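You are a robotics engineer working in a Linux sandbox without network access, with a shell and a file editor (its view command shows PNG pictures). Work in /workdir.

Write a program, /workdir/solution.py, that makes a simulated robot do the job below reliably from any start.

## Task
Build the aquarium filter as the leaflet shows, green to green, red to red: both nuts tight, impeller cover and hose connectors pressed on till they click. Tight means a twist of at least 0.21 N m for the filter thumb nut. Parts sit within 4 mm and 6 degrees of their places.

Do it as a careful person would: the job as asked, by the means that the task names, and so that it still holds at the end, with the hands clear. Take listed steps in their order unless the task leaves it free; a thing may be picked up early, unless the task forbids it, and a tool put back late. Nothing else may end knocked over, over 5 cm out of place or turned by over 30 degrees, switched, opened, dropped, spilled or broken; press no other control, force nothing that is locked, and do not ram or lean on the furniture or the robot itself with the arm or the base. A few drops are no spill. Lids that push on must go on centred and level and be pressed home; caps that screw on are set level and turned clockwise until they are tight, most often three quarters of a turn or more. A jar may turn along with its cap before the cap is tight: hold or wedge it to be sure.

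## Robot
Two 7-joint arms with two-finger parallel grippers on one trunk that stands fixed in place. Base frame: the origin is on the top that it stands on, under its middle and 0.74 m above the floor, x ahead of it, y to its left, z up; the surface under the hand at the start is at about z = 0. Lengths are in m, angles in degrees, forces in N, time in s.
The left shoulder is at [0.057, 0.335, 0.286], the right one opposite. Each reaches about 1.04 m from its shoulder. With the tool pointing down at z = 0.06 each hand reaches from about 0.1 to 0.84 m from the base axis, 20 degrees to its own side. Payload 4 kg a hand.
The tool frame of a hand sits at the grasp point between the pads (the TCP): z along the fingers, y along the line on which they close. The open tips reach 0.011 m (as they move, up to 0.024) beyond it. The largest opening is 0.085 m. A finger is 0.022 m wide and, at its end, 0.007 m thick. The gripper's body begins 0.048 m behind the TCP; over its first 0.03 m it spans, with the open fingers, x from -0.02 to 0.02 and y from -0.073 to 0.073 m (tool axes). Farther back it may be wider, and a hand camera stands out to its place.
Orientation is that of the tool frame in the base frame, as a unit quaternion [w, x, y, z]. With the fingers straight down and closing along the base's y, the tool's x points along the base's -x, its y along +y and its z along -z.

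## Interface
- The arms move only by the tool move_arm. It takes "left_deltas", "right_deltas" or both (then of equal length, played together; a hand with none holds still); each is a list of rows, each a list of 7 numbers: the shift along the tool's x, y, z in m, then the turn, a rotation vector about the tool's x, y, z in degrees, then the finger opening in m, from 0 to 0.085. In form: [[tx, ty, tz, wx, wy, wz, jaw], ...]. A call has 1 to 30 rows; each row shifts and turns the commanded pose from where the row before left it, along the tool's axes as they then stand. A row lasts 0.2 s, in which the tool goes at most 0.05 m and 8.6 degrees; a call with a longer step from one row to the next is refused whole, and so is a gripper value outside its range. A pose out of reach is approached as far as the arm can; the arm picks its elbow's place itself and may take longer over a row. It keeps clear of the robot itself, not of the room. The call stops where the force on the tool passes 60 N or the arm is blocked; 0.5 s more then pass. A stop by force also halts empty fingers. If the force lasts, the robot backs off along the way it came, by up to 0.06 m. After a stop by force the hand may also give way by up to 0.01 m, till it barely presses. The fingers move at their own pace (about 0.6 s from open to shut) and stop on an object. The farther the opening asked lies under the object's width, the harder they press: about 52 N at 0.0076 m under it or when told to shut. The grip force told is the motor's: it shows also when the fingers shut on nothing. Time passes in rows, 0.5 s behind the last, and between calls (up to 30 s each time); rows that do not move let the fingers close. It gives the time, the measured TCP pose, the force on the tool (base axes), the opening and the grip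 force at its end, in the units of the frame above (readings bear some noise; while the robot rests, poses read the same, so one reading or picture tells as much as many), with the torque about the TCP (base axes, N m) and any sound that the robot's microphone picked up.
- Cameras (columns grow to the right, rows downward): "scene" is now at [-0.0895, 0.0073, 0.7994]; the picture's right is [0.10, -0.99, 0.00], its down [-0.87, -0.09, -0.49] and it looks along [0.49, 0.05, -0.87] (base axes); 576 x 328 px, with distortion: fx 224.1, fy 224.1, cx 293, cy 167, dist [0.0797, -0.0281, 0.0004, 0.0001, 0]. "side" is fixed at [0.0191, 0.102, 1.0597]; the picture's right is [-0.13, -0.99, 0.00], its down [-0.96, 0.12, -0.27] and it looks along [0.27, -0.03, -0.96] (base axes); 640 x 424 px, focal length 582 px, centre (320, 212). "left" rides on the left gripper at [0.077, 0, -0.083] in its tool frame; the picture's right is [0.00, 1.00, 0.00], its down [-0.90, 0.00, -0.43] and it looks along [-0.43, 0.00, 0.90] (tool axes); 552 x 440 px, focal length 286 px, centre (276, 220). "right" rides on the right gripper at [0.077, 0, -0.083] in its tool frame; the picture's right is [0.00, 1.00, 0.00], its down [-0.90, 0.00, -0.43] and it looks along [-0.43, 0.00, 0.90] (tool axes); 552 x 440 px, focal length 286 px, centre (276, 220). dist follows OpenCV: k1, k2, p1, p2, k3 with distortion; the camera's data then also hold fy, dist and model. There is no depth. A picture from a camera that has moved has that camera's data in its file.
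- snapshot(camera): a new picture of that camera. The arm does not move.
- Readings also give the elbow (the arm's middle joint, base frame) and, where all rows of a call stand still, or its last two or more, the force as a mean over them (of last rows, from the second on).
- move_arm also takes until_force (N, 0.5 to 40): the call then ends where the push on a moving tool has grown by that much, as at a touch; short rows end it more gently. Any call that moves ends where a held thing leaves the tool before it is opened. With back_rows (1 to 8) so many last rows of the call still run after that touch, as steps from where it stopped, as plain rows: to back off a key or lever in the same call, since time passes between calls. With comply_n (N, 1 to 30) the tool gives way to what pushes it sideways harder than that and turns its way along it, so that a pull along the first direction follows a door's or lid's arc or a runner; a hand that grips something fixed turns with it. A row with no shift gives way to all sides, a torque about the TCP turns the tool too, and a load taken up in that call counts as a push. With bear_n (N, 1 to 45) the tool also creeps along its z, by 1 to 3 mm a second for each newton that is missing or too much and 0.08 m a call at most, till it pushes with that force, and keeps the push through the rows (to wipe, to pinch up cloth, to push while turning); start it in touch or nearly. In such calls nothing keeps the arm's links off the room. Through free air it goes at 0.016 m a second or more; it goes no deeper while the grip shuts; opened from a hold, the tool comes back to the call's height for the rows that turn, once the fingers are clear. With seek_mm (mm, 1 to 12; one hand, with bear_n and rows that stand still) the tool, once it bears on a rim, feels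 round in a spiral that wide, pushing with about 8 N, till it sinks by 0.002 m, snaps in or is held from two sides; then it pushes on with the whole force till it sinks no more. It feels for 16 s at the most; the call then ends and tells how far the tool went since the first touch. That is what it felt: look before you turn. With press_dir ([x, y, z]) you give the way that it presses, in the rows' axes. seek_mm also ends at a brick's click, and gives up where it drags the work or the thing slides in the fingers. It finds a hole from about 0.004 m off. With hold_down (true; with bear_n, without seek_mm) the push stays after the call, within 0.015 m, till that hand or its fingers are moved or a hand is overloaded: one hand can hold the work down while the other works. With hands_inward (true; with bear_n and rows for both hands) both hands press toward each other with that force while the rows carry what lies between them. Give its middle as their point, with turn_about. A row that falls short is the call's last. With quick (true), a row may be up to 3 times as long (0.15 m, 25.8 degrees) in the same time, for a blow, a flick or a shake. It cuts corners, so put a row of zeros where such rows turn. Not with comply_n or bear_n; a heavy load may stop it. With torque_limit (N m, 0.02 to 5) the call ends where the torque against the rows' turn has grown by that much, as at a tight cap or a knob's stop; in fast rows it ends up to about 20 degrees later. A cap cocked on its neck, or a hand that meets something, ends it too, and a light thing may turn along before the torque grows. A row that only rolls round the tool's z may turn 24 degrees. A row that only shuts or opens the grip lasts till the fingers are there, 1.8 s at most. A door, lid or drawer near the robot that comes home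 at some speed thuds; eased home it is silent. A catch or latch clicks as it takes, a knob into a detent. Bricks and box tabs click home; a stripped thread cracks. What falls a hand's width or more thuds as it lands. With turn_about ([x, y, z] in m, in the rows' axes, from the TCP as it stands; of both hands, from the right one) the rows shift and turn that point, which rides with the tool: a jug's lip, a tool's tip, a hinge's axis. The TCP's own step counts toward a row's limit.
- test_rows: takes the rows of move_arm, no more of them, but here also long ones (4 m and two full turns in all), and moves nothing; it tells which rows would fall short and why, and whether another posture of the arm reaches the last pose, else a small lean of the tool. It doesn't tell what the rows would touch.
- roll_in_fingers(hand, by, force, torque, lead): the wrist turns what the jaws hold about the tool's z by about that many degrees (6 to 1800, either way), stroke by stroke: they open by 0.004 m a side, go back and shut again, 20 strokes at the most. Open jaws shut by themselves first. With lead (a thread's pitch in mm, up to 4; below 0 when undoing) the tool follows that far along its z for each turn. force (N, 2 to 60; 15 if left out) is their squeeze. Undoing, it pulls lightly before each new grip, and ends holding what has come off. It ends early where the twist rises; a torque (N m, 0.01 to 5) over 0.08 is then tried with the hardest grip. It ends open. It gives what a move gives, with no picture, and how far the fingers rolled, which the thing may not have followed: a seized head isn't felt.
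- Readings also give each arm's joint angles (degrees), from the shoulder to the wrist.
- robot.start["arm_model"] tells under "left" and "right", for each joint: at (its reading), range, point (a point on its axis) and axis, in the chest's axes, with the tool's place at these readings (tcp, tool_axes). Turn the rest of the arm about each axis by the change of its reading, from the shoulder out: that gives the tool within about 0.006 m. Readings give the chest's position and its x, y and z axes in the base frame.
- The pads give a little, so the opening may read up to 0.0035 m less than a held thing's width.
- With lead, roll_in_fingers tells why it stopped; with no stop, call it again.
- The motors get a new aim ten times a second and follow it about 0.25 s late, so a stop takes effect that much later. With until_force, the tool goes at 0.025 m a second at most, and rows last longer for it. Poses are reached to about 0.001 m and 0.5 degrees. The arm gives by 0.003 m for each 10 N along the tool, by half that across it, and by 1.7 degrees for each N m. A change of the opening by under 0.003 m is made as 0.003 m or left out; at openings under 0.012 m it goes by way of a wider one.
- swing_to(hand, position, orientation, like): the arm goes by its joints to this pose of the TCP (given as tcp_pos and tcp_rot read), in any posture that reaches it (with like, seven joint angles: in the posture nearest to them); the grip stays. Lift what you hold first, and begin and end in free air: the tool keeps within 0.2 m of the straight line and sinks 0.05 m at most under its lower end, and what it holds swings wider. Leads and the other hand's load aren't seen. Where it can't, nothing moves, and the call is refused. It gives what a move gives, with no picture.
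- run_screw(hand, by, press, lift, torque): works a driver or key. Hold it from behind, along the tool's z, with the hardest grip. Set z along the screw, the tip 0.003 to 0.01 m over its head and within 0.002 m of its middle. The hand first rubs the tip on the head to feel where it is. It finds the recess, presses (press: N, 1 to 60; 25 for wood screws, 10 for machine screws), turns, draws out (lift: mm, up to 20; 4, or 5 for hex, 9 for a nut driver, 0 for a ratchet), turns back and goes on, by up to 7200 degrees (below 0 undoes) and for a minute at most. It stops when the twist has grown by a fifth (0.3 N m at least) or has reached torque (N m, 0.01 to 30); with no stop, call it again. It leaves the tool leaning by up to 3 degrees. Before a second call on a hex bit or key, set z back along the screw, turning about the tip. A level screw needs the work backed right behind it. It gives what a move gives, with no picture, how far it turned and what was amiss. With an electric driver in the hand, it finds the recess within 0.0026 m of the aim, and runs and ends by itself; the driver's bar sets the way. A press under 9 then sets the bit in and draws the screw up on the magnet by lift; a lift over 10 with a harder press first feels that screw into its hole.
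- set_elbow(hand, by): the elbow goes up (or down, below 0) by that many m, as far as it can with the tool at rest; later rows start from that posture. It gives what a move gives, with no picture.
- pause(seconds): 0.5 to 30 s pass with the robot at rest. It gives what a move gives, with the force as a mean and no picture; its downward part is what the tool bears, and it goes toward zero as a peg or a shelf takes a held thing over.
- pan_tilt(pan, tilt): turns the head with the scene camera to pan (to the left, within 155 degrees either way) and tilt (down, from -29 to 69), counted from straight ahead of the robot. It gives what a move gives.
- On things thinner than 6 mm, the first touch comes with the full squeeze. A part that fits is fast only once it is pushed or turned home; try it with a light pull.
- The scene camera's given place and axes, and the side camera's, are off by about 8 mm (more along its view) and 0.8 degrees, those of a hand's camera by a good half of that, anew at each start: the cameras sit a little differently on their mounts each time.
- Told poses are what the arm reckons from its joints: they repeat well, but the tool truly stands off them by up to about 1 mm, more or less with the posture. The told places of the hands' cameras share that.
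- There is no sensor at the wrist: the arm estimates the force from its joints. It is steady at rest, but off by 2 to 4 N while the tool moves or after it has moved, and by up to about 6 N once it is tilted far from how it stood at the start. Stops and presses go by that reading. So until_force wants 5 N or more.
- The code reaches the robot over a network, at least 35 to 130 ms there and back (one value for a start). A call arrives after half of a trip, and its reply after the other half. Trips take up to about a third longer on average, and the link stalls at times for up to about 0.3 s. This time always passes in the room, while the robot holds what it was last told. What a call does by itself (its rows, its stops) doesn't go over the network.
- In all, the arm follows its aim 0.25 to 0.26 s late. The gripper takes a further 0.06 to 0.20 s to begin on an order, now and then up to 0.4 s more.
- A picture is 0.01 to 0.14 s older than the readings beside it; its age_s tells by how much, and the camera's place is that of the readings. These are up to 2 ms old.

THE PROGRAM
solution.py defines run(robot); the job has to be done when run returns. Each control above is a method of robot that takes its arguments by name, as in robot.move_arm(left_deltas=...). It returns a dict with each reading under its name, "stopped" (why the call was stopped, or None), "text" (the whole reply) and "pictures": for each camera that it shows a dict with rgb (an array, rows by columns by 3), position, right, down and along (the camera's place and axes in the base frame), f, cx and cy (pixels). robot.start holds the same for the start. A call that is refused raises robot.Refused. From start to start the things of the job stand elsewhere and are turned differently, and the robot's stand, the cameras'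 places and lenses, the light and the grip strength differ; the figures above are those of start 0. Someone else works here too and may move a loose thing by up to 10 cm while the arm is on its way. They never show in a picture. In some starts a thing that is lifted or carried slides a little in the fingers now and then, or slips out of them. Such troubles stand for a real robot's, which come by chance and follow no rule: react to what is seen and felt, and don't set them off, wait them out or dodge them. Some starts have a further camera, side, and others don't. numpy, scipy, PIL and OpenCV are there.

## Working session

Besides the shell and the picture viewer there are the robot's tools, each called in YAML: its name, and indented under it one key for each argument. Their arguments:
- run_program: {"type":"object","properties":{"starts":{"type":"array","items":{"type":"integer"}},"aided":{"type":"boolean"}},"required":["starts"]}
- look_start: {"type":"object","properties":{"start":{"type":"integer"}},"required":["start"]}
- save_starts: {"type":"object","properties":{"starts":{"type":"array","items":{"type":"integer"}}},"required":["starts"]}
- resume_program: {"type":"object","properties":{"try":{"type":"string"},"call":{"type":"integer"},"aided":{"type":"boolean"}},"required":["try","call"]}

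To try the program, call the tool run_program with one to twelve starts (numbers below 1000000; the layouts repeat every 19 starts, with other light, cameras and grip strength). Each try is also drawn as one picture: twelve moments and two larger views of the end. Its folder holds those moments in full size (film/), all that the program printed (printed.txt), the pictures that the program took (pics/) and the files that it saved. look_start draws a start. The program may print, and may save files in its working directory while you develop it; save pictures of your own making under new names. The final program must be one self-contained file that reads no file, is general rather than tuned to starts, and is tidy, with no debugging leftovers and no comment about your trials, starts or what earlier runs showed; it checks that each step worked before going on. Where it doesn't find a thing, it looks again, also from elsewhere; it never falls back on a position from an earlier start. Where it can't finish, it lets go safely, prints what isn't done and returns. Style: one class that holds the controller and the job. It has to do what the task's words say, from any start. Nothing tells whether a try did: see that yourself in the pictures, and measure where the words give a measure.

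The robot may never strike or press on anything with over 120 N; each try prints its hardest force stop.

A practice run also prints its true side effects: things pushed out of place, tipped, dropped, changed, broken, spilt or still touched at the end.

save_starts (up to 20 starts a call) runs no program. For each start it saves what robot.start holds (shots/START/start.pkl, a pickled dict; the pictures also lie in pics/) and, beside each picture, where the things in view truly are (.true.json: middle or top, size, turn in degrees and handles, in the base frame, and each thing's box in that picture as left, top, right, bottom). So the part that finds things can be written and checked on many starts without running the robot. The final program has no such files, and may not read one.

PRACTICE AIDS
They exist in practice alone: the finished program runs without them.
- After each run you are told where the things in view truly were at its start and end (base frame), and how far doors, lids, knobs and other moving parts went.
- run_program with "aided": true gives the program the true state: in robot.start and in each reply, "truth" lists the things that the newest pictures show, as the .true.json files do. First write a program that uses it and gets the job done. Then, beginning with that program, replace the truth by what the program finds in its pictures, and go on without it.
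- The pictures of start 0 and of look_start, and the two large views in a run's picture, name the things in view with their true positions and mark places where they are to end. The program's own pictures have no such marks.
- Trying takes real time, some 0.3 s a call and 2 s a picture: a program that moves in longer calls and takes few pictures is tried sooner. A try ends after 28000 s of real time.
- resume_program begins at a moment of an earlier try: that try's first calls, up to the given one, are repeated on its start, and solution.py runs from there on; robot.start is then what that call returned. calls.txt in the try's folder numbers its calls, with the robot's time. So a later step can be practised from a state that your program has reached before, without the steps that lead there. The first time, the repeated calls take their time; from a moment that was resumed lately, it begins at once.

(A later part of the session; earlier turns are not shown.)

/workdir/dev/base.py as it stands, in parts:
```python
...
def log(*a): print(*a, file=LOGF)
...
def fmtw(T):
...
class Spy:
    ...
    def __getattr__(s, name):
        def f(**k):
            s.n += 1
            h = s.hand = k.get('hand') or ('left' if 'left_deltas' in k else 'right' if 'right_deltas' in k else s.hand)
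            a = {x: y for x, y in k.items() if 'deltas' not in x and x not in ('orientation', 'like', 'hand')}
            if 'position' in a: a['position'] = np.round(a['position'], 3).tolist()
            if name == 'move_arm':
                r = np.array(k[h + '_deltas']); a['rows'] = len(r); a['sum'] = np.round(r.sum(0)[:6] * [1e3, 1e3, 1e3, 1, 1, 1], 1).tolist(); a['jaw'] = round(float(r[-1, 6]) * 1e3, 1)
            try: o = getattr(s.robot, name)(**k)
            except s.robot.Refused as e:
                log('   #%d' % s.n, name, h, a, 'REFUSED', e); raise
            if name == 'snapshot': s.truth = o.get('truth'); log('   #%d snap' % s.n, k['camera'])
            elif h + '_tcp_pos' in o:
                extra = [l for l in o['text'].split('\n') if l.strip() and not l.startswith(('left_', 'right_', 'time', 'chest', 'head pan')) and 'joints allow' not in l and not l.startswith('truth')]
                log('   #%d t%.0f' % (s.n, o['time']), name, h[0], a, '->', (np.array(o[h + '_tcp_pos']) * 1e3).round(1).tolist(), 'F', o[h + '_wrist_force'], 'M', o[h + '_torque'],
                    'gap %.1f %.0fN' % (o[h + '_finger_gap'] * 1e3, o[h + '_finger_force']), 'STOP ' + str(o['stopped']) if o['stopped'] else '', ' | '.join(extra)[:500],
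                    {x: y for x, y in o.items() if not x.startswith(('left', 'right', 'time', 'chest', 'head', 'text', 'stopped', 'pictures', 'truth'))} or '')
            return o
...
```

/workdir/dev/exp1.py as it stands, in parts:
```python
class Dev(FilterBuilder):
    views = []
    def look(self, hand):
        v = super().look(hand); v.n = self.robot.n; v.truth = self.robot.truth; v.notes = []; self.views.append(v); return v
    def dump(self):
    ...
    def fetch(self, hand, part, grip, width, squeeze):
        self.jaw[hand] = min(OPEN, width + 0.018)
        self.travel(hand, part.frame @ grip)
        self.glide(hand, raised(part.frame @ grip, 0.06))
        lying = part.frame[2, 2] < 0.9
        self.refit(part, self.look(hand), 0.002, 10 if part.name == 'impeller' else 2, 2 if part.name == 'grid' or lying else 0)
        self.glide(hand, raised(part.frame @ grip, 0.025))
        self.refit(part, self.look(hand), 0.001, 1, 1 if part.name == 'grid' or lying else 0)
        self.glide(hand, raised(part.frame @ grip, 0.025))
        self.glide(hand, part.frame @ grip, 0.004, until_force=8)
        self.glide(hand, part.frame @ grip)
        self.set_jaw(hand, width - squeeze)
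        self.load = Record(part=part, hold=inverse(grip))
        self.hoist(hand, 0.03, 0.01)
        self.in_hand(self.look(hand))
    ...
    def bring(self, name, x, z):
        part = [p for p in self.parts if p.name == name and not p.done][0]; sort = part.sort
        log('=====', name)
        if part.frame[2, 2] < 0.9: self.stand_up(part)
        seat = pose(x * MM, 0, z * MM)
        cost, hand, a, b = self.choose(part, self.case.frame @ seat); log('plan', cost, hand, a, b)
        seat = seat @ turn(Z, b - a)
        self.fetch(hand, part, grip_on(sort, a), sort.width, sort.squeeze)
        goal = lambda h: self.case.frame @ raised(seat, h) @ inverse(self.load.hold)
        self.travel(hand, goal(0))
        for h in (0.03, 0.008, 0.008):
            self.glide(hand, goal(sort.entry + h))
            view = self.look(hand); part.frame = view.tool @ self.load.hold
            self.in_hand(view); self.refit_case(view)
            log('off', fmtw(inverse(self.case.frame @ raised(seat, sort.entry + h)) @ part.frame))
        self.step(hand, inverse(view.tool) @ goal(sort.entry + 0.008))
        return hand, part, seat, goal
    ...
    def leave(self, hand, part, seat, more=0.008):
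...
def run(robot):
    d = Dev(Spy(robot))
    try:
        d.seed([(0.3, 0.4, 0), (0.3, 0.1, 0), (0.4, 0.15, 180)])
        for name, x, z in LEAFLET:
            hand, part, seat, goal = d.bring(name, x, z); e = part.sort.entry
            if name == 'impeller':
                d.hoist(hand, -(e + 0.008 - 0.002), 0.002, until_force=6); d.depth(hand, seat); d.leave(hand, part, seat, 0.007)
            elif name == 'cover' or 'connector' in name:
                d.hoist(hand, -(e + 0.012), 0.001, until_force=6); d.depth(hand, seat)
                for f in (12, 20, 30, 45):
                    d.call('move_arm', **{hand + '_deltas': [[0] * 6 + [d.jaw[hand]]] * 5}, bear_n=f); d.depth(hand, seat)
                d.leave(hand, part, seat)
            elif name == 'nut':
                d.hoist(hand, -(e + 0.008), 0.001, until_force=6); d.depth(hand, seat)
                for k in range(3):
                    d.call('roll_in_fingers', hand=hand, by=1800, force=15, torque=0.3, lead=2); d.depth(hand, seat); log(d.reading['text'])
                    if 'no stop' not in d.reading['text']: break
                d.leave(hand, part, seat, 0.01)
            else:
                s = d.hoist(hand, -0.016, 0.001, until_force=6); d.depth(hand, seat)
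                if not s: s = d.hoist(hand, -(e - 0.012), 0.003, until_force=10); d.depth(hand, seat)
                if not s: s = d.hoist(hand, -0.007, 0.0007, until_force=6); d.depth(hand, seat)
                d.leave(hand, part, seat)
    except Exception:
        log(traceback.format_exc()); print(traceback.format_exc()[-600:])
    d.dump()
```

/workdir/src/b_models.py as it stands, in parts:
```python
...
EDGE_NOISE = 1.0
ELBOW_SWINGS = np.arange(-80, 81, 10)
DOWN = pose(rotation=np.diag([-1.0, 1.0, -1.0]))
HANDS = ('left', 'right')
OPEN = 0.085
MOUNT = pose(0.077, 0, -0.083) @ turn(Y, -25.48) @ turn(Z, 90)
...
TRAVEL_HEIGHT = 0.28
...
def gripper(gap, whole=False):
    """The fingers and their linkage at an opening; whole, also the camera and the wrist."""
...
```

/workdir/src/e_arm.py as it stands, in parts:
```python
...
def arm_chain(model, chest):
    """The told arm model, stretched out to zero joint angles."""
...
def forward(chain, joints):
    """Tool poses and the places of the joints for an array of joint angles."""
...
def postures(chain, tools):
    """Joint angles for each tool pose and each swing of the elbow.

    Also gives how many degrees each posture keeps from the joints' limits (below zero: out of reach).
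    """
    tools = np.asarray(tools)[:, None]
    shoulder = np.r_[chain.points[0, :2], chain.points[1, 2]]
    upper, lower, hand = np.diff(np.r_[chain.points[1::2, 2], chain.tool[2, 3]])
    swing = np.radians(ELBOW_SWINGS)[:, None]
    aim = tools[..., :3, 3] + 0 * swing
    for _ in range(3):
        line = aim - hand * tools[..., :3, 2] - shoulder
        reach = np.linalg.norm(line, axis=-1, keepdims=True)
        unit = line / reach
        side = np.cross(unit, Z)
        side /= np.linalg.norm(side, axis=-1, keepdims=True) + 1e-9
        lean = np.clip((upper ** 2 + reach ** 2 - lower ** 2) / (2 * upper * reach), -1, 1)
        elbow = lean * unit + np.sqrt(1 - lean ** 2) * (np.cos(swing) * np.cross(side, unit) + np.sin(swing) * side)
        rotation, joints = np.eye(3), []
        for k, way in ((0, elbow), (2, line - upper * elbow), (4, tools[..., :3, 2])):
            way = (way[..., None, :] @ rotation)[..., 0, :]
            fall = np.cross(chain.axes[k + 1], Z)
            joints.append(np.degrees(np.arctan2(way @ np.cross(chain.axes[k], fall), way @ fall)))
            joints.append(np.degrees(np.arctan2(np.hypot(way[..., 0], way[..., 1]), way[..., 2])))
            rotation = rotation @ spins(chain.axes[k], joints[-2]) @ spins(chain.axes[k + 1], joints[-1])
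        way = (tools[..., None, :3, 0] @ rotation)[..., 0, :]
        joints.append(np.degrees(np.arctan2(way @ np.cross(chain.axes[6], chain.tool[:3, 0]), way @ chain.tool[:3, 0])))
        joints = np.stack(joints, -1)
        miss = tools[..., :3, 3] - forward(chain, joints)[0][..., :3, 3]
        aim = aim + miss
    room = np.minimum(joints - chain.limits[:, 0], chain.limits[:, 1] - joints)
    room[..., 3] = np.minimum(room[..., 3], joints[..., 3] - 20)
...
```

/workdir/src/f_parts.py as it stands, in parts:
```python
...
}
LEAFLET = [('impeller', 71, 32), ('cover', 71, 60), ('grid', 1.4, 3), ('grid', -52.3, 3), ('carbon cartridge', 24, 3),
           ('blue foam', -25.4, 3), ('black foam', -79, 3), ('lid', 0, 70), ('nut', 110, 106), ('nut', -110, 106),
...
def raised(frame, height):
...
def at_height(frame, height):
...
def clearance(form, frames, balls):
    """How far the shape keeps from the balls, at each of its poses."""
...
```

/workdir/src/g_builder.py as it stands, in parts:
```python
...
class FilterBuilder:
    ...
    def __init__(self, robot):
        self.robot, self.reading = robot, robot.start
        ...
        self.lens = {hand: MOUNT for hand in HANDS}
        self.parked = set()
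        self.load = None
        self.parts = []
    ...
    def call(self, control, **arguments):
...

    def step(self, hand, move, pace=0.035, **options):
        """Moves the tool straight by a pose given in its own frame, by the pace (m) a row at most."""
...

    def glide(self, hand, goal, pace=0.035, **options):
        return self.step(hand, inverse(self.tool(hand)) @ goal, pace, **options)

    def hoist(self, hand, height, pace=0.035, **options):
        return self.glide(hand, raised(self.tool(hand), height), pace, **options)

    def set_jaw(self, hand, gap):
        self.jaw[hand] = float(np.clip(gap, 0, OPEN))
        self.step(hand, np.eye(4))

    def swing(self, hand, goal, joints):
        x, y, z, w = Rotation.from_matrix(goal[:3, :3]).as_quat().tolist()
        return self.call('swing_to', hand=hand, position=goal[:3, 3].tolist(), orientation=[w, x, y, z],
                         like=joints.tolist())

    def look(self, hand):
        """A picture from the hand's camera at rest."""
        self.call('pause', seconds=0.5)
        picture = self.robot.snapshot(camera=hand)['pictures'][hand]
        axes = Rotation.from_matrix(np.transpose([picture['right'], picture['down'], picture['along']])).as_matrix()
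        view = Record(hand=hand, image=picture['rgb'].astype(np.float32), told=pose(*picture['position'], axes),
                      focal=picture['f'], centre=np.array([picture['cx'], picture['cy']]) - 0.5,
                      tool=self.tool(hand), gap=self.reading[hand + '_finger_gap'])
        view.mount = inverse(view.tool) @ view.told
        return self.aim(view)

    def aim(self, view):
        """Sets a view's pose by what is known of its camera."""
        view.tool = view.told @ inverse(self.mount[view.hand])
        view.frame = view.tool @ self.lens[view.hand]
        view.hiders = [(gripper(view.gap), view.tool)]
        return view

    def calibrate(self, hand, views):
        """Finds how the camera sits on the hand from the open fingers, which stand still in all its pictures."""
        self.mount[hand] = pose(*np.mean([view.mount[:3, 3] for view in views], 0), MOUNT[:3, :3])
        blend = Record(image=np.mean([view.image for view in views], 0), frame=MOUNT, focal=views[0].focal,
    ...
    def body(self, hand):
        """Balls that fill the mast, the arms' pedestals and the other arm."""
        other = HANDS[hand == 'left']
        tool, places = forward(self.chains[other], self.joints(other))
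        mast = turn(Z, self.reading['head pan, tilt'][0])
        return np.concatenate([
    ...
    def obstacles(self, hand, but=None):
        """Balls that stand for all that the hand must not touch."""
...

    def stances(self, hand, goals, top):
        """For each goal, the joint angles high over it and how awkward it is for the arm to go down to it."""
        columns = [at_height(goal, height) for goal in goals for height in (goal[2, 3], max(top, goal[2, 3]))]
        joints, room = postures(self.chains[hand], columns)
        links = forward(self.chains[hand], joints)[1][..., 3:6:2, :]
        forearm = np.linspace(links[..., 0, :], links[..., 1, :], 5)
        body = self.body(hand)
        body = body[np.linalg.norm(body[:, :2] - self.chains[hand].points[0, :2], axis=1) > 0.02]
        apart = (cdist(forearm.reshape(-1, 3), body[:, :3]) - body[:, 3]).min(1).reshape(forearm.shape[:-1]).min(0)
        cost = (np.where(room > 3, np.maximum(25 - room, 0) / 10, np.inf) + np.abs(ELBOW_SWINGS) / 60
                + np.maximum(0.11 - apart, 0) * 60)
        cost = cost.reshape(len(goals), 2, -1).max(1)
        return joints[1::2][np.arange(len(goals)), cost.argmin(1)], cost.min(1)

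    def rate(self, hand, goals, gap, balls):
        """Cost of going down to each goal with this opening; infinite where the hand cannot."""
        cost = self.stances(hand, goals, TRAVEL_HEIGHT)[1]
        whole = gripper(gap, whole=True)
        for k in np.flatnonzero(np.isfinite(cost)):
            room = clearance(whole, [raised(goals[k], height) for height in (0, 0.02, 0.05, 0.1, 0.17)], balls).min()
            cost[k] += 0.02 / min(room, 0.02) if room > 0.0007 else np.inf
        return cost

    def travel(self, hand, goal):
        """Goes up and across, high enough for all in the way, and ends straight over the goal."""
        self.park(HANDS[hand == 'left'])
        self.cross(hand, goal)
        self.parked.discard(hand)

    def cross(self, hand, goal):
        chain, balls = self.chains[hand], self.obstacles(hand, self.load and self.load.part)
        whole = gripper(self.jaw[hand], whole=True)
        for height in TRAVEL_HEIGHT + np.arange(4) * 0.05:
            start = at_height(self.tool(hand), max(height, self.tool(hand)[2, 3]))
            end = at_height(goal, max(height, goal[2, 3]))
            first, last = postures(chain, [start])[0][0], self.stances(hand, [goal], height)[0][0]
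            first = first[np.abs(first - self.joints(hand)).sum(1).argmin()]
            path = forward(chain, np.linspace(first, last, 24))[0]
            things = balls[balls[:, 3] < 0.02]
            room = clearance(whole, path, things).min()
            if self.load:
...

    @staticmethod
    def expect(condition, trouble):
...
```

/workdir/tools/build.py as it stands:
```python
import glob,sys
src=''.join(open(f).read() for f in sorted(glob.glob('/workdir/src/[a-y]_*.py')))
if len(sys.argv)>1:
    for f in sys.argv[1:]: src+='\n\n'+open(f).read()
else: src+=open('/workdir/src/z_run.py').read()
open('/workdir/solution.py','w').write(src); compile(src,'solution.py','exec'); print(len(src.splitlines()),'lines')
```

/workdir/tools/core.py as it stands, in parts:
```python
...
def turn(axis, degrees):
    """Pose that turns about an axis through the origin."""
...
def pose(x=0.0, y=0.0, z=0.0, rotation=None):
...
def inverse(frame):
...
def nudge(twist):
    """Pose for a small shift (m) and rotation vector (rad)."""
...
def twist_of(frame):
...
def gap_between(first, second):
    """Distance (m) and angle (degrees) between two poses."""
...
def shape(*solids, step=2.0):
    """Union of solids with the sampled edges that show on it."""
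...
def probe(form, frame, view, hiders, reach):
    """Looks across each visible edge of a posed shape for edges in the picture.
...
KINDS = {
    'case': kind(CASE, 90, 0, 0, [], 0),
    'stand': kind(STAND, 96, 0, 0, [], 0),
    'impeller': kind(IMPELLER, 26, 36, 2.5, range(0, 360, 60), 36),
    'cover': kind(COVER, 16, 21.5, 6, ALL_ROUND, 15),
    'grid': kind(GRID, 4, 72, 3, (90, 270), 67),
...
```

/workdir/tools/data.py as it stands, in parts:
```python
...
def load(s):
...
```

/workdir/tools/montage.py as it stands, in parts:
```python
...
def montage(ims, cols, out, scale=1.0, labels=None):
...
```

```bash
cd /workdir
python - <<'E'
s=open('src/e_arm.py').read()
s=s.replace("for each tool pose and each swing of the elbow.","for each tool pose, each swing of the elbow and both bends of the shoulder.")
s=s.replace("swing = np.radians(ELBOW_SWINGS)[:, None]","swing, bend = np.radians(ELBOW_SWINGS)[:, None], np.repeat((1, -1), len(ELBOW_SWINGS) // 2)")
s=s.replace("for k, way in ((0, elbow), (2, line - upper * elbow), (4, tools[..., :3, 2])):","for k, way, sign in ((0, elbow, bend), (2, line - upper * elbow, 1), (4, tools[..., :3, 2], 1)):")
s=s.replace("np.arctan2(way @ np.cross(chain.axes[k], fall), way @ fall)","np.arctan2(sign * (way @ np.cross(chain.axes[k], fall)), sign * (way @ fall))").replace("joints.append(np.degrees(np.arctan2(np.hypot","joints.append(sign * np.degrees(np.arctan2(np.hypot")
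open('src/e_arm.py','w').write(s)
s=open('src/b_models.py').read()
s=s.replace("ELBOW_SWINGS = np.arange(-80, 81, 10)","ELBOW_SWINGS = np.tile(np.arange(-60, 61, 10), 2)")
open('src/b_models.py','w').write(s)
s=open('src/g_builder.py').read()
a=s.index("    def step(self"); b=s.index("    def look(self")
s=s[:a]+'''    def glide(self, hand, goal, pace=0.035, **options):
        """Moves the tool straight to the goal, by the pace (m) a row at most; tells why it stopped short, if it did."""
        start = self.aims[hand]
        twist = twist_of(inverse(start) @ goal)
        count = max(1, math.ceil(max(np.linalg.norm(twist[:3]) / pace, np.linalg.norm(twist[3:]) / 0.12) - 1e-6))
        rows = [[*(twist[:3] @ nudge(twist * k / count)[:3, :3] / count), *np.degrees(twist[3:] / count), self.jaw[hand]]
                for k in range(count)]
        for first in range(0, count, 30):
            stopped = self.call('move_arm', **{hand + '_deltas': np.array(rows[first:first + 30]).tolist()}, **options)
            if stopped:
                got = (inverse(start) @ self.tool(hand))[:3, 3]
                goal = start @ nudge(twist * (got @ twist[:3]) / (twist[:3] @ twist[:3] + 1e-12))
                break
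        self.follow(hand, goal)
        return stopped

    def follow(self, hand, goal):
        """Keeps track of the commanded pose, which the rows of the next call start from."""
        shift, turned = gap_between(goal, self.tool(hand))
        self.aims[hand] = goal if shift < 0.0025 and turned < 1.2 else self.tool(hand)

    def hoist(self, hand, height, pace=0.035, **options):
        return self.glide(hand, raised(self.aims[hand], height), pace, **options)

    def set_jaw(self, hand, gap):
        self.jaw[hand] = float(np.clip(gap, 0, OPEN))
        self.glide(hand, self.aims[hand])

    def swing(self, hand, goal, joints):
        x, y, z, w = Rotation.from_matrix(goal[:3, :3]).as_quat().tolist()
        stopped = self.call('swing_to', hand=hand, position=goal[:3, 3].tolist(), orientation=[w, x, y, z],
                            like=joints.tolist())
        self.follow(hand, goal)
        return stopped

'''+s[b:]
s=s.replace("        self.parked = set()\n","""        self.aims = {hand: self.tool(hand) for hand in HANDS}
        self.parked = set()
""")
s=s.replace("""        other = HANDS[hand == 'left']
        tool, places = forward(self.chains[other], self.joints(other))
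""","""        other = self.chains[OTHER[hand]]
        joints, room = postures(other, [PARKING[OTHER[hand]]])
        tool, places = forward(other, joints[0, room[0].argmax()])
""").replace("and the other arm.","and the other arm where it is parked.")
a=s.index("    def stances(self"); b=s.index("    @staticmethod")
s=s[:a]+'''    def stances(self, hand, goals, top):
        """For each goal and posture, the joint angles high over it and how awkward it is to go down from there."""
        columns = [at_height(goal, height) for goal in goals for height in (goal[2, 3], max(top, goal[2, 3]))]
        joints, room = postures(self.chains[hand], columns)
        links = forward(self.chains[hand], joints)[1][..., 3:6:2, :]
        forearm = np.linspace(links[..., 0, :], links[..., 1, :], 5)
        body = self.body(hand)
        body = body[np.linalg.norm(body[:, :2] - self.chains[hand].points[0, :2], axis=1) > 0.02]
        apart = (cdist(forearm.reshape(-1, 3), body[:, :3]) - body[:, 3]).min(1).reshape(forearm.shape[:-1]).min(0)
        cost = (np.where(room > 3, np.maximum(25 - room, 0) / 10, np.inf) + np.abs(ELBOW_SWINGS) / 60
                + np.abs(joints[..., [0, 2, 6]]).sum(-1) / 400 + np.maximum(0.11 - apart, 0) * 60)
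        return joints[1::2], cost.reshape(len(goals), 2, -1).max(1)

    def rate(self, hand, goals, gap, balls):
        """Cost of going down to each goal with this opening; infinite where the hand cannot."""
        cost = self.stances(hand, goals, TRAVEL_HEIGHT)[1].min(1)
        whole = gripper(gap, whole=True)
        for k in np.flatnonzero(np.isfinite(cost)):
            room = clearance(whole, [raised(goals[k], height) for height in (0, 0.02, 0.05, 0.1, 0.17)], balls).min()
            cost[k] += 0.02 / min(room, 0.02) if room > 0.0007 else np.inf
        return cost

    def travel(self, hand, goal):
        """Gets the other arm out of the way and brings the hand straight over the goal."""
        self.park(OTHER[hand])
        self.parked.discard(hand)
        self.cross(hand, goal)

    def park(self, hand):
        if hand not in self.parked:
            self.cross(hand, PARKING[hand])
            self.parked.add(hand)

    def routes(self, hand, goal):
        """Swings to a pose over the goal that clear all on the table, the lowest and easiest first."""
        chain, whole = self.chains[hand], gripper(self.jaw[hand], whole=True)
        balls = self.obstacles(hand, self.load and self.load.part)
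        balls = balls[(balls[:, 3] < 0.02) & (balls[:, 2] > 0.05)]
        for height in TRAVEL_HEIGHT + np.arange(4) * 0.05:
            start = at_height(self.aims[hand], max(height, self.aims[hand][2, 3]))
            end = at_height(goal, max(height, goal[2, 3]))
            first = postures(chain, [start])[0][0]
            first = first[np.abs(first - self.joints(hand)).sum(1).argmin()]
            (lasts,), (cost,) = self.stances(hand, [goal], height)
            cost = cost + np.abs(lasts - first).sum(1) / 600
            for k in np.argsort(cost)[:min(3, np.isfinite(cost).sum())]:
                path = forward(chain, np.linspace(first, lasts[k], 24))[0]
                forms = [(whole, path)] + ([(self.load.part.sort.form, path @ self.load.hold)] if self.load else [])
                if min(clearance(form, frames, balls).min() for form, frames in forms) > 0.03:
                    yield start, end, lasts[k]

    def cross(self, hand, goal):
        """Goes up and across, and ends straight over the goal."""
        for start, end, joints in self.routes(hand, goal):
            if start[2, 3] > self.aims[hand][2, 3] + 0.002:
                self.expect(not self.glide(hand, start), 'the hand was stopped on its way up')
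            try:
                return self.expect(not self.swing(hand, end, joints), 'the hand was stopped on its way across')
            except self.robot.Refused:
                continue
        raise RuntimeError(f'the {hand} hand finds no way')

'''+s[b:]
s=s.replace("return self.aim(view)","return self.pose_view(view)").replace("def aim(self, view)","def pose_view(self, view)").replace("self.aim(view)","self.pose_view(view)")
open('src/g_builder.py','w').write(s)
s=open('src/b_models.py').read()
s=s.replace("OPEN = 0.085","""OTHER = {'left': 'right', 'right': 'left'}
PARKING = {'left': pose(0.25, 0.7, 0.45) @ turn(Z, 150) @ DOWN, 'right': pose(0.25, -0.7, 0.45) @ turn(Z, 30) @ DOWN}
OPEN = 0.085""")
open('src/b_models.py','w').write(s)
s=open('src/f_parts.py').read()
s=s.replace("('impeller', 71, 32), ('cover', 71, 60)","('impeller', 71, 32.5), ('cover', 71, 60.5)")
open('src/f_parts.py','w').write(s)
s=open('dev/exp1.py').read()
s=s.replace("""        self.glide(hand, raised(part.frame @ grip, 0.025))
        self.glide(hand, part.frame @ grip, 0.004, until_force=8)
        self.glide(hand, part.frame @ grip)
""","""        self.glide(hand, raised(part.frame @ grip, 0.022))
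        self.glide(hand, part.frame @ grip, 0.004, until_force=8)
""")
s=s.replace("self.step(hand, inverse(view.tool) @ goal(sort.entry + 0.008))","self.glide(hand, goal(sort.entry + 0.006))").replace("for h in (0.03, 0.008, 0.008)","for h in (0.03, 0.008)")
s=s.replace("v.notes = []; self","log('   track', fmtw(inverse(self.aims[hand]) @ v.tool), self.joints(hand)); v.notes = []; self")
s=s.replace("-(e + 0.008 - 0.002)","-(e + 0.006 - 0.002)").replace("-(e - 0.012), 0.003","-(e - 0.014), 0.003")
s=s.replace("""                d.leave(hand, part, seat)
            elif name == 'nut':""","""                    if d.reading.get('heard'): break
                d.hoist(hand, d.reading[hand + '_wrist_force'][2] / 3000)
                d.leave(hand, part, seat)
            elif name == 'nut':""")
open('dev/exp1.py','w').write(s)
s=open('dev/base.py').read()
s=s.replace("'STOP ' + str(o['stopped']) if o['stopped'] else '', ' | '.join(extra)[:500]","'STOP' if o['stopped'] else '', ' | '.join(extra).replace('; the commanded pose now lies on the row\\'s line, as far along as the tool got', '')[:500]")
open('dev/base.py','w').write(s)
E
cat > tools/t0.py <<'E'
from data import *
np.set_printoptions(suppress=True,linewidth=200,precision=0)
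r=pickle.load(open('shots/0/start.pkl','rb'))
for h in HANDS:
    ch=arm_chain(r['arm_model'][h],r['chest position'])
    J,room=postures(ch,[PARKING[h]]); print(J[0,4:9:2],room[0]); print(J[0,17:22:2])
E
python tools/t0.py; python tools/build.py dev/base.py dev/exp1.py
```

```text
[[-90.  19. -43.  62.  14. 104.  81.]
 [-63.  15.  -0.  63.  -0. 102.  93.]
 [-32.  17.  48.  64. -13. 104. 105.]] [ 3.  7. 10. 12. 13. 14. 15. 14. 13. 11.  9.  6.  2.  4.  7. 10. 12. 14. 15. -5. 14. 13. 11.  8.  5.  2.]
[[  84.  -18.  134.   64.   13.  103.   84.]
 [ 114.  -15.  180.   63.   -0.  102.   96.]
 [ 142.  -19. -135.   62.  -13.  104.  108.]]
[[-32.  17.  48.  64. -13. 104. -75.]
 [-63.  15.  -0.  63.   0. 102. -87.]
 [-90.  19. -43.  62.  14. 104. -99.]] [ 2.  6.  9. 11. 13. 14. 15. 14. 13. 12. 10.  7.  3.  2.  5.  8. 11. 13. 14. -5. 15. 14. 12. 10.  7.  4.]
[[ 142.  -19. -135.   62.  -13.  104.  -72.]
 [ 114.  -15. -180.   63.    0.  102.  -84.]
 [  84.  -18.  133.   64.   13.  103.  -96.]]
872 lines
```

```bash
cd /workdir && cat > tools/t0.py <<'E'
from data import *
np.set_printoptions(suppress=True,linewidth=200,precision=2)
r=pickle.load(open('shots/0/start.pkl','rb'))
V=load(0)
for h in HANDS:
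    ch=arm_chain(r['arm_model'][h],r['chest position']); print(ch.axes.T)
    for v in V:
        if v.hand==h and v.tag=='survey': q=np.array(v.reading[h+'_joint angles']); print(h,q,forward(ch,q)[0][:3,3],v.reading[h+'_tcp_pos'])
print(PARKING)
E
python tools/t0.py
```

```text
[[ 0. -0.  0. -0. -0. -0.  0.]
 [ 0.  1. -0.  1. -0.  1. -0.]
 [-1.  0.  1.  0.  1.  0.  1.]]
left [ -43.7   21.1  -17.    64.9    9.9  101.9 -151.2] [0.4  0.58 0.4 ] [0.3999, 0.5797, 0.3995]
left [-50.9  21.4 -71.5  78.   17.9 102.1 162. ] [0.4  0.35 0.4 ] [0.3995, 0.3503, 0.4005]
left [ 16.2  20.1 -23.2  67.    2.9 100.6 141.7] [0.4 0.1 0.4] [0.4, 0.0999, 0.4003]
left [-36.6   4.5 -89.8  89.9  10.9  85.4 -53.5] [0.3 0.1 0.4] [0.3, 0.1003, 0.4]
left [-125.    16.5 -135.    99.1   12.9   84.9  -10.6] [0.33 0.35 0.4 ] [0.3303, 0.35, 0.3998]
left [-116.7    5.4  -70.    88.    -0.9   84.7   47.2] [0.3  0.58 0.4 ] [0.2998, 0.5797, 0.4002]
[[ 0. -0.  0. -0.  0. -0.  0.]
 [ 0.  1.  0.  1.  0.  1.  0.]
 [ 1.  0. -1.  0. -1.  0. -1.]]
right [ -42.6   20.9  -15.1   65.     9.2  101.8 -150.4] [ 0.4  -0.58  0.4 ] [0.3997, -0.5798, 0.3995]
right [-50.3  21.7 -71.3  77.9  18.2 102.3 161.8] [ 0.4  -0.35  0.4 ] [0.4005, -0.35, 0.3995]
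right [ 16.2  20.4 -23.4  66.6   2.9 101.1 141.5] [ 0.4 -0.1  0.4] [0.3999, -0.0995, 0.4004]
right [-39.3   4.6 -92.6  90.2  11.1  85.  -53.7] [ 0.3 -0.1  0.4] [0.3001, -0.0995, 0.4]
right [-125.2   16.8 -135.5   99.3   13.2   84.8  -11. ] [ 0.33 -0.35  0.4 ] [0.3295, -0.3499, 0.3999]
right [-116.     6.2  -70.3   87.7    0.    85.    46.2] [ 0.3  -0.58  0.4 ] [0.2999, -0.5805, 0.3999]
{'left': array([[ 0.87, -0.5 ,  0.  ,  0.25],
       [-0.5 , -0.87,  0.  ,  0.7 ],
       [ 0.  ,  0.  , -1.  ,  0.45],
       [ 0.  ,  0.  ,  0.  ,  1.  ]]), 'right': array([[-0.87, -0.5 ,  0.  ,  0.25],
       [-0.5 ,  0.87,  0.  , -0.7 ],
       [ 0.  ,  0.  , -1.  ,  0.45],
       [ 0.  ,  0.  ,  0.  ,  1.  ]])}
```

```bash
cd /workdir && sed -i "s/turn(Z, 150) @ DOWN, 'right'/turn(Z, -120) @ DOWN, 'right'/; s/0.45) @ turn(Z, 30) @ DOWN}/0.45) @ turn(Z, 120) @ DOWN}/; s/0.25, 0.7, 0.45/0.25, 0.7, 0.42/; s/0.25, -0.7, 0.45/0.25, -0.7, 0.42/" src/b_models.py && python tools/build.py dev/base.py dev/exp1.py
```

```text
872 lines
```

run_program:
  starts: [0]
  aided: true

```text
start 0: the program ran to its end; ended at 234 s after 114 calls; force stops 0; side effects: none; picture: runs/008_start0/film.png
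truly, at the start (base frame, m): filter case middle [0.309, 0.071, 0.06], turned -89.0 degrees; filter impeller middle [0.166, 0.185, 0.022], turned 176.0 degrees; filter grid middle [0.282, 0.359, 0.05], turned -102.0 degrees; filter grid middle [0.273, 0.315, 0.05], turned -102.0 degrees; black filter foam middle [0.45, 0.264, 0.045], turned -62.0 degrees; blue filter foam middle [0.441, 0.169, 0.045], turned -152.0 degrees; carbon cartridge middle [0.456, 0.374, 0.045], turned 159.0 degrees; filter lid middle [0.44, -0.038, 0.028], turned 100.0 degrees; impeller cover middle [0.247, -0.112, 0.017], turned -145.0 degrees; filter thumb nut middle [0.228, -0.203, 0.009], turned 85.0 degrees; filter thumb nut middle [0.262, -0.269, 0.009], turned -164.0 degrees; green hose connector middle [0.367, -0.205, 0.011], turned -158.0 degrees; red hose connector middle [0.211, -0.325, 0.011], turned -21.0 degrees; aquarium filter leaflet middle [0.623, 0.019, 0.133], turned -91.0 degrees; drip stand middle [0.272, 0.311, 0.013], turned -102.0 degrees; fountain crown middle [0.385, 0.468, 0.01], turned -90.0 degrees
truly, at the end (base frame, m): filter case middle [0.309, 0.071, 0.06], turned -89.0 degrees; filter impeller middle [0.311, 0.0, 0.054], turned -149.0 degrees; filter grid middle [0.308, 0.069, 0.051], turned -89.0 degrees; filter grid middle [0.273, 0.315, 0.05], turned -103.0 degrees; black filter foam middle [0.45, 0.264, 0.045], turned -62.0 degrees; blue filter foam middle [0.441, 0.169, 0.045], turned -152.0 degrees; carbon cartridge middle [0.456, 0.374, 0.045], turned 159.0 degrees; filter lid middle [0.44, -0.038, 0.028], turned 100.0 degrees; impeller cover middle [0.31, 0.0, 0.077], turned -122.0 degrees; filter thumb nut middle [0.228, -0.203, 0.009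], turned 85.0 degrees; filter thumb nut middle [0.262, -0.269, 0.009], turned -164.0 degrees; green hose connector middle [0.367, -0.205, 0.011], turned -158.0 degrees; red hose connector middle [0.211, -0.325, 0.011], turned -21.0 degrees; drip stand middle [0.272, 0.311, 0.013], turned -103.0 degrees; aquarium filter leaflet middle [0.623, 0.019, 0.133], turned -91.0 degrees; fountain crown middle [0.385, 0.468, 0.01], turned -90.0 degrees
sort.entry
                             ~~~~~~~^^^^^^^^^^^^
  File "solution.py", line 805, in bring
    self.fetch(hand, part, grip_on(sort, a), sort.width, sort.squeeze)
    ~~~~~~~~~~^^^^^^^^^^^^^^^^^^^^^^^^^^^^^^^^^^^^^^^^^^^^^^^^^^^^^^^^
  File "solution.py", line 776, in fetch
    self.travel(hand, part.frame @ grip)
    ~~~~~~~~~~~^^^^^^^^^^^^^^^^^^^^^^^^^
  File "solution.py", line 648, in travel
    self.cross(hand, goal)
    ~~~~~~~~~~^^^^^^^^^^^^
  File "solution.py", line 682, in cross
    raise RuntimeError(f'the {hand} hand finds no way')
RuntimeError: the left hand finds no way
```

```bash
cd /workdir && cut -c1-250 runs/008_start0/log.txt | grep -v " snap [lr]\| pause " | grep "track\|off\|  at \|plan\|====" | head -40;  cut -c1-250 runs/008_start0/log.txt | grep -v " snap [lr]\| pause " | grep -A100 "#96 " | head -50
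```

```text
   track (0.02 0.36 0.31 | 0.20 0.08 -0.12) [ -82.7  -14.   -49.4  103.3  -10.4   85.9 -145. ]
   track (-0.94 -0.03 0.25 | -0.01 0.11 -0.19) [ 42.    2.8  -1.5  93.8   0.   83.4 136.7]
   track (-0.95 0.62 0.56 | -0.07 -0.03 -0.02) [ 28.3   9.8   0.7  85.9  -0.1  84.4 -27.6]
   track (-0.09 -1.02 0.19 | 0.24 0.14 -0.09) [ -81.3  -13.2  -48.8  103.1  -10.1   86.  -146.1]
   track (-0.24 -0.53 0.64 | -0.00 0.18 -0.20) [ 34.    3.2 -10.1  93.6   0.5  83.4 135.7]
   track (-0.35 -0.51 0.16 | -0.21 -0.10 0.01) [ 29.8   9.7   2.7  85.9  -0.6  84.3 -27.1]
===== impeller
plan 5.227434161530811 right 60 0
   track (-0.05 -0.53 -0.36 | 0.09 -0.13 0.22) [ 76.7  39.7  -2.5  85.2   1.9  55.2 -23.9]
   track (-0.19 0.19 -0.47 | 0.09 -0.13 -0.09) [ 77.5  42.5  -1.1  87.2   0.9  50.3 -23.1]
   track (-0.54 -0.43 0.19 | 0.08 -0.17 0.05) [ 77.5  42.1  -1.3  87.    1.   50.9 -23.2]
   track (-0.42 -0.24 -0.09 | 0.16 -0.06 0.27) [ 51.7  24.8  -1.4 104.8   0.9  51.2  37.4]
off (0.15 1.08 -0.19 | 0.23 -0.08 0.02)
   track (0.04 0.41 0.25 | 0.16 0.04 0.03) [ 51.3  26.9  -1.7 106.5   0.8  47.3  37.5]
off (-0.20 -0.43 -0.13 | -0.10 0.07 -0.05)
   at (0.77 0.19 1.49 | -0.07 0.14 0.05)
   track (-0.51 -0.35 0.19 | 0.17 0.01 -0.01) [ 50.4  24.3  -2.7 104.3   1.1  52.3  37.3]
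===== cover
plan 4.8016590064012945 left 240 210
   track (-0.06 0.32 -0.20 | 0.00 -0.06 -0.04) [66.  36.  -1.5 96.1  1.3 48.1 16.8]
   track (0.04 0.20 -0.22 | 0.02 -0.08 -0.07) [66.  39.4 -1.6 97.6  1.6 43.1 16.6]
   track (-0.14 0.27 0.58 | -0.00 -0.11 -0.07) [65.8 38.9 -1.9 97.4  1.8 43.8 16.4]
   track (0.05 0.01 0.40 | -0.12 -0.16 0.26) [ 51.4  25.1  -1.4 106.    0.5  49.1   6.4]
off (-0.64 -1.09 -0.54 | -0.02 -0.35 -0.11)
   track (-0.03 -0.03 0.06 | -0.11 -0.20 0.10) [ 51.8  27.5  -1.3 107.1   0.9  46.    5.8]
off (-0.00 -0.19 0.03 | -0.19 -0.01 -0.08)
   at (0.11 0.59 1.75 | -0.20 0.10 -0.12)
   at (0.02 0.90 1.45 | 0.03 -0.01 -0.02)
   at (0.03 0.68 -0.75 | 0.03 -0.01 0.08)
   track (-0.80 0.47 1.74 | -0.01 -0.03 0.05) [ 51.4  23.3  -1.9 103.7   1.1  53.4   5.4]
===== grid
plan 4.750242586826132 left 270 270
   track (-0.28 -0.06 0.33 | -0.16 0.16 0.14) [-144.4   -4.5 -128.4  135.4   -5.6   41.8   32.3]
   track (-0.40 0.44 0.25 | 0.14 -0.31 0.22) [-152.2  -12.6 -130.   138.4  -18.6   36.    49.7]
   track (-0.04 -0.20 0.30 | 0.02 -0.18 0.15) [-147.2  -12.8 -124.3  137.9  -19.5   37.6   50.8]
   track (-0.60 0.23 -0.40 | -0.03 -0.18 -0.12) [ 18.6  18.6 -35.1 110.3  12.7  55.3 -60.9]
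off (0.12 0.03 1.22 | -0.03 0.19 0.33)
   track (-0.54 0.61 -0.24 | 0.16 0.02 0.13) [ 19.8  20.7 -34.1 112.6  14.5  51.2 -62.3]
off (0.39 -0.68 0.35 | -0.09 0.27 -0.20)
   at (-0.35 0.09 57.20 | -0.06 0.30 -0.18)
```

```bash
cd /workdir && cut -c1-250 runs/008_start0/log.txt | grep -v " snap [lr]\| pause " | grep -A100 "#101 " | head -40
```

```text
(no output)
```

```bash
cd /workdir && cut -c1-270 runs/008_start0/log.txt | grep -v " snap [lr]\| pause " | tail -42 | head -27
```

```text
in hand grid score 0.88 n 69 change (0.63 0.02 -0.54 | 0.11 -0.00 -0.15)
refit case score 0.69 n 811 [308.5 70.5 0.3 yaw -89.4 tilt 0.3] (0.21 -0.57 -0.29 | -0.15 -0.12 -0.06)
off (0.12 0.03 1.22 | -0.03 0.19 0.33)
   #103 t217 move_arm l {'rows': 1, 'sum': [-0.7, -0.2, 22.8, -0.2, -0.2, 0.2], 'jaw': 1.0} -> [307.9, 68.6, 173.9] F [-2.1, 0.9, 0.8] M [-0.12, -0.28, 0.17] gap 4.0 48N   
   track (-0.54 0.61 -0.24 | 0.16 0.02 0.13) [ 19.8  20.7 -34.1 112.6  14.5  51.2 -62.3]
in hand grid score 0.88 n 69 change (0.06 0.00 -0.11 | 0.01 -0.11 0.01)
refit case score 0.66 n 829 [308.5 70.5 0.3 yaw -89.3 tilt 0.3] (0.08 0.04 -0.00 | -0.01 -0.10 0.07)
off (0.39 -0.68 0.35 | -0.09 0.27 -0.20)
   #106 t219 move_arm l {'rows': 1, 'sum': [0.0, -0.2, 2.1, -0.1, 0.1, -0.1], 'jaw': 1.0} -> [308.1, 69.2, 171.4] F [-2.4, 0.8, 1.2] M [-0.21, -0.35, 0.19] gap 4.0 47N   
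   #107 t223 move_arm l {'until_force': 6, 'rows': 16, 'sum': [0.1, -0.1, 16.0, 0.0, 0.0, 0.0], 'jaw': 1.0} -> [308.6, 68.9, 156.2] F [-1.5, 1.4, 1.7] M [-0.34, -0.35, 0.17] gap 4.0 48N   
   at (-0.35 0.09 57.20 | -0.06 0.30 -0.18)
   #108 t227 move_arm l {'until_force': 10, 'rows': 18, 'sum': [0.3, -0.2, 53.0, 0.0, 0.0, 0.0], 'jaw': 1.0} -> [308.0, 69.4, 103.8] F [-1.3, 1.0, 2.0] M [-0.31, -0.15, 0.23] gap 4.0 48N   
   at (-0.08 -0.03 4.79 | 0.05 -0.16 -0.18)
   #109 t229 move_arm l {'until_force': 6, 'rows': 10, 'sum': [0.0, -0.0, 7.0, 0.0, 0.0, 0.0], 'jaw': 1.0} -> [307.7, 68.9, 102.5] F [-1.5, 0.8, 2.2] M [0.03, -0.46, 0.05] gap 4.0 48N STOP stopped in row 7 (left hand): the force on the tool changed by as much as was ask
   at (0.41 -0.33 3.49 | 0.05 -0.16 -0.07)
   #110 t230 move_arm l {'rows': 1, 'sum': [0.0, 0.0, 0.0, 0.0, 0.0, 0.0], 'jaw': 13.0} -> [307.7, 68.9, 102.5] F [-1.6, 0.4, 1.4] M [-0.01, -0.42, 0.03] gap 13.0 0N   
   #111 t231 move_arm l {'rows': 3, 'sum': [-0.1, 0.1, -30.0, 0.0, 0.0, 0.0], 'jaw': 13.0} -> [307.9, 69.2, 132.3] F [-1.2, -0.1, 1.6] M [-0.02, -0.23, -0.15] gap 13.0 0N   
   #112 t233 move_arm l {'rows': 2, 'sum': [-0.2, 0.1, -40.0, 0.0, 0.0, 0.0], 'jaw': 85.0} -> [308.5, 68.5, 172.3] F [-0.9, 0.0, 0.0] M [-0.18, -0.23, -0.05] gap 85.3 0N   
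   track (0.06 0.48 0.09 | -0.17 0.18 0.19) [ 20.5  20.4 -32.9 113.3  13.9  50.  -61.5]
refit case score 0.66 n 885 [308.7 70.7 0.3 yaw -89.3 tilt 0.3] (-0.21 0.16 -0.04 | -0.01 0.00 -0.01)
placed 0.92 (-0.19 0.60 -1.32 | -0.79 0.51 -0.04)
===== grid
left [inf inf] [2.59 2.34]
right [inf inf] [2.   1.86]
plan inf left 90 90
Traceback (most recent call last):
  File "solution.py", line 849, in run
```

```bash
cd /workdir && cat > tools/show.py <<'E'
from lib import *
def views(run):
    V=[]
    for d in pickle.load(open(f'/workdir/runs/{run}/views.pkl','rb')):
        v=Record(**d); v.image=cv2.imdecode(v.image,1).astype(np.float32); v.hiders=[(gripper(v.gap),v.tool)]; V.append(v)
    return V
def overlay(v,scale=1.7,crop=None,notes=None):
    items=[(KINDS[n].form,f) for n,f in (v.notes if notes is None else notes)]
    im=np.clip(v.image[...,::-1],0,255)/255.; im=(255*im**(1/1.3)).astype(np.uint8)
    x0,y0,x1,y1=crop or (0,0,552,440)
    im=cv2.warpAffine(im,np.array([[scale,0,-x0*scale],[0,scale,-y0*scale]],float),(int((x1-x0)*scale),int((y1-y0)*scale)),flags=cv2.INTER_CUBIC)
    for k,(form,frame) in enumerate(items):
        p=probe(form,frame,v,v.hiders+[o for o in items if o[0] is not form or np.abs(o[1]-frame).max()>0.02],2)
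        if p is None: continue
        for q,w in zip(p.pixels,(p.weight*(np.abs(p.offset)<0.8)).max(1)): cv2.circle(im,tuple(np.rint((q-[x0,y0])*scale*16).astype(int)),14,(0,255,0) if w>0.4 else (255,0,255),-1,cv2.LINE_AA,4)
    return im
if __name__=='__main__':
    V=views(sys.argv[1]); ns=[int(a) for a in sys.argv[4:]]; sc=float(sys.argv[3])
    sel=[min(V,key=lambda v:abs(v.n-abs(n))) for n in ns]
    montage([overlay(v,sc,notes=[] if n<0 else None) for v,n in zip(sel,ns)],int(sys.argv[2]),'/workdir/view/a.png',1,[v.n for v in sel])
E
grep " snap " runs/008_start0/log.txt | tr -d '\n' | sed 's/snap//g; s/  */ /g'; python tools/show.py 008_start0 3 1.2 42 50 74 83 105 114
```

```text
 #4 right #7 right #10 right #14 left #17 left #20 left #25 right #28 right #34 right #39 right #42 right #49 right #55 left #58 left #64 left #69 left #72 left #76 t178 move_arm l {'bear_n': 20, 'rows': 5, 'sum': [0.0, 0.0, 0.0, 0.0, 0.0, 0.0], 'jaw': 10.0} -> [310.9, -0.9, 105.6] F [-2.1, 5.4, 19.2] M [-0.19, -0.01, 0.06] gap 15.1 26N heard: {'heard': ''} #82 left #87 left #90 left #96 left #102 left #105 left #114 left
```

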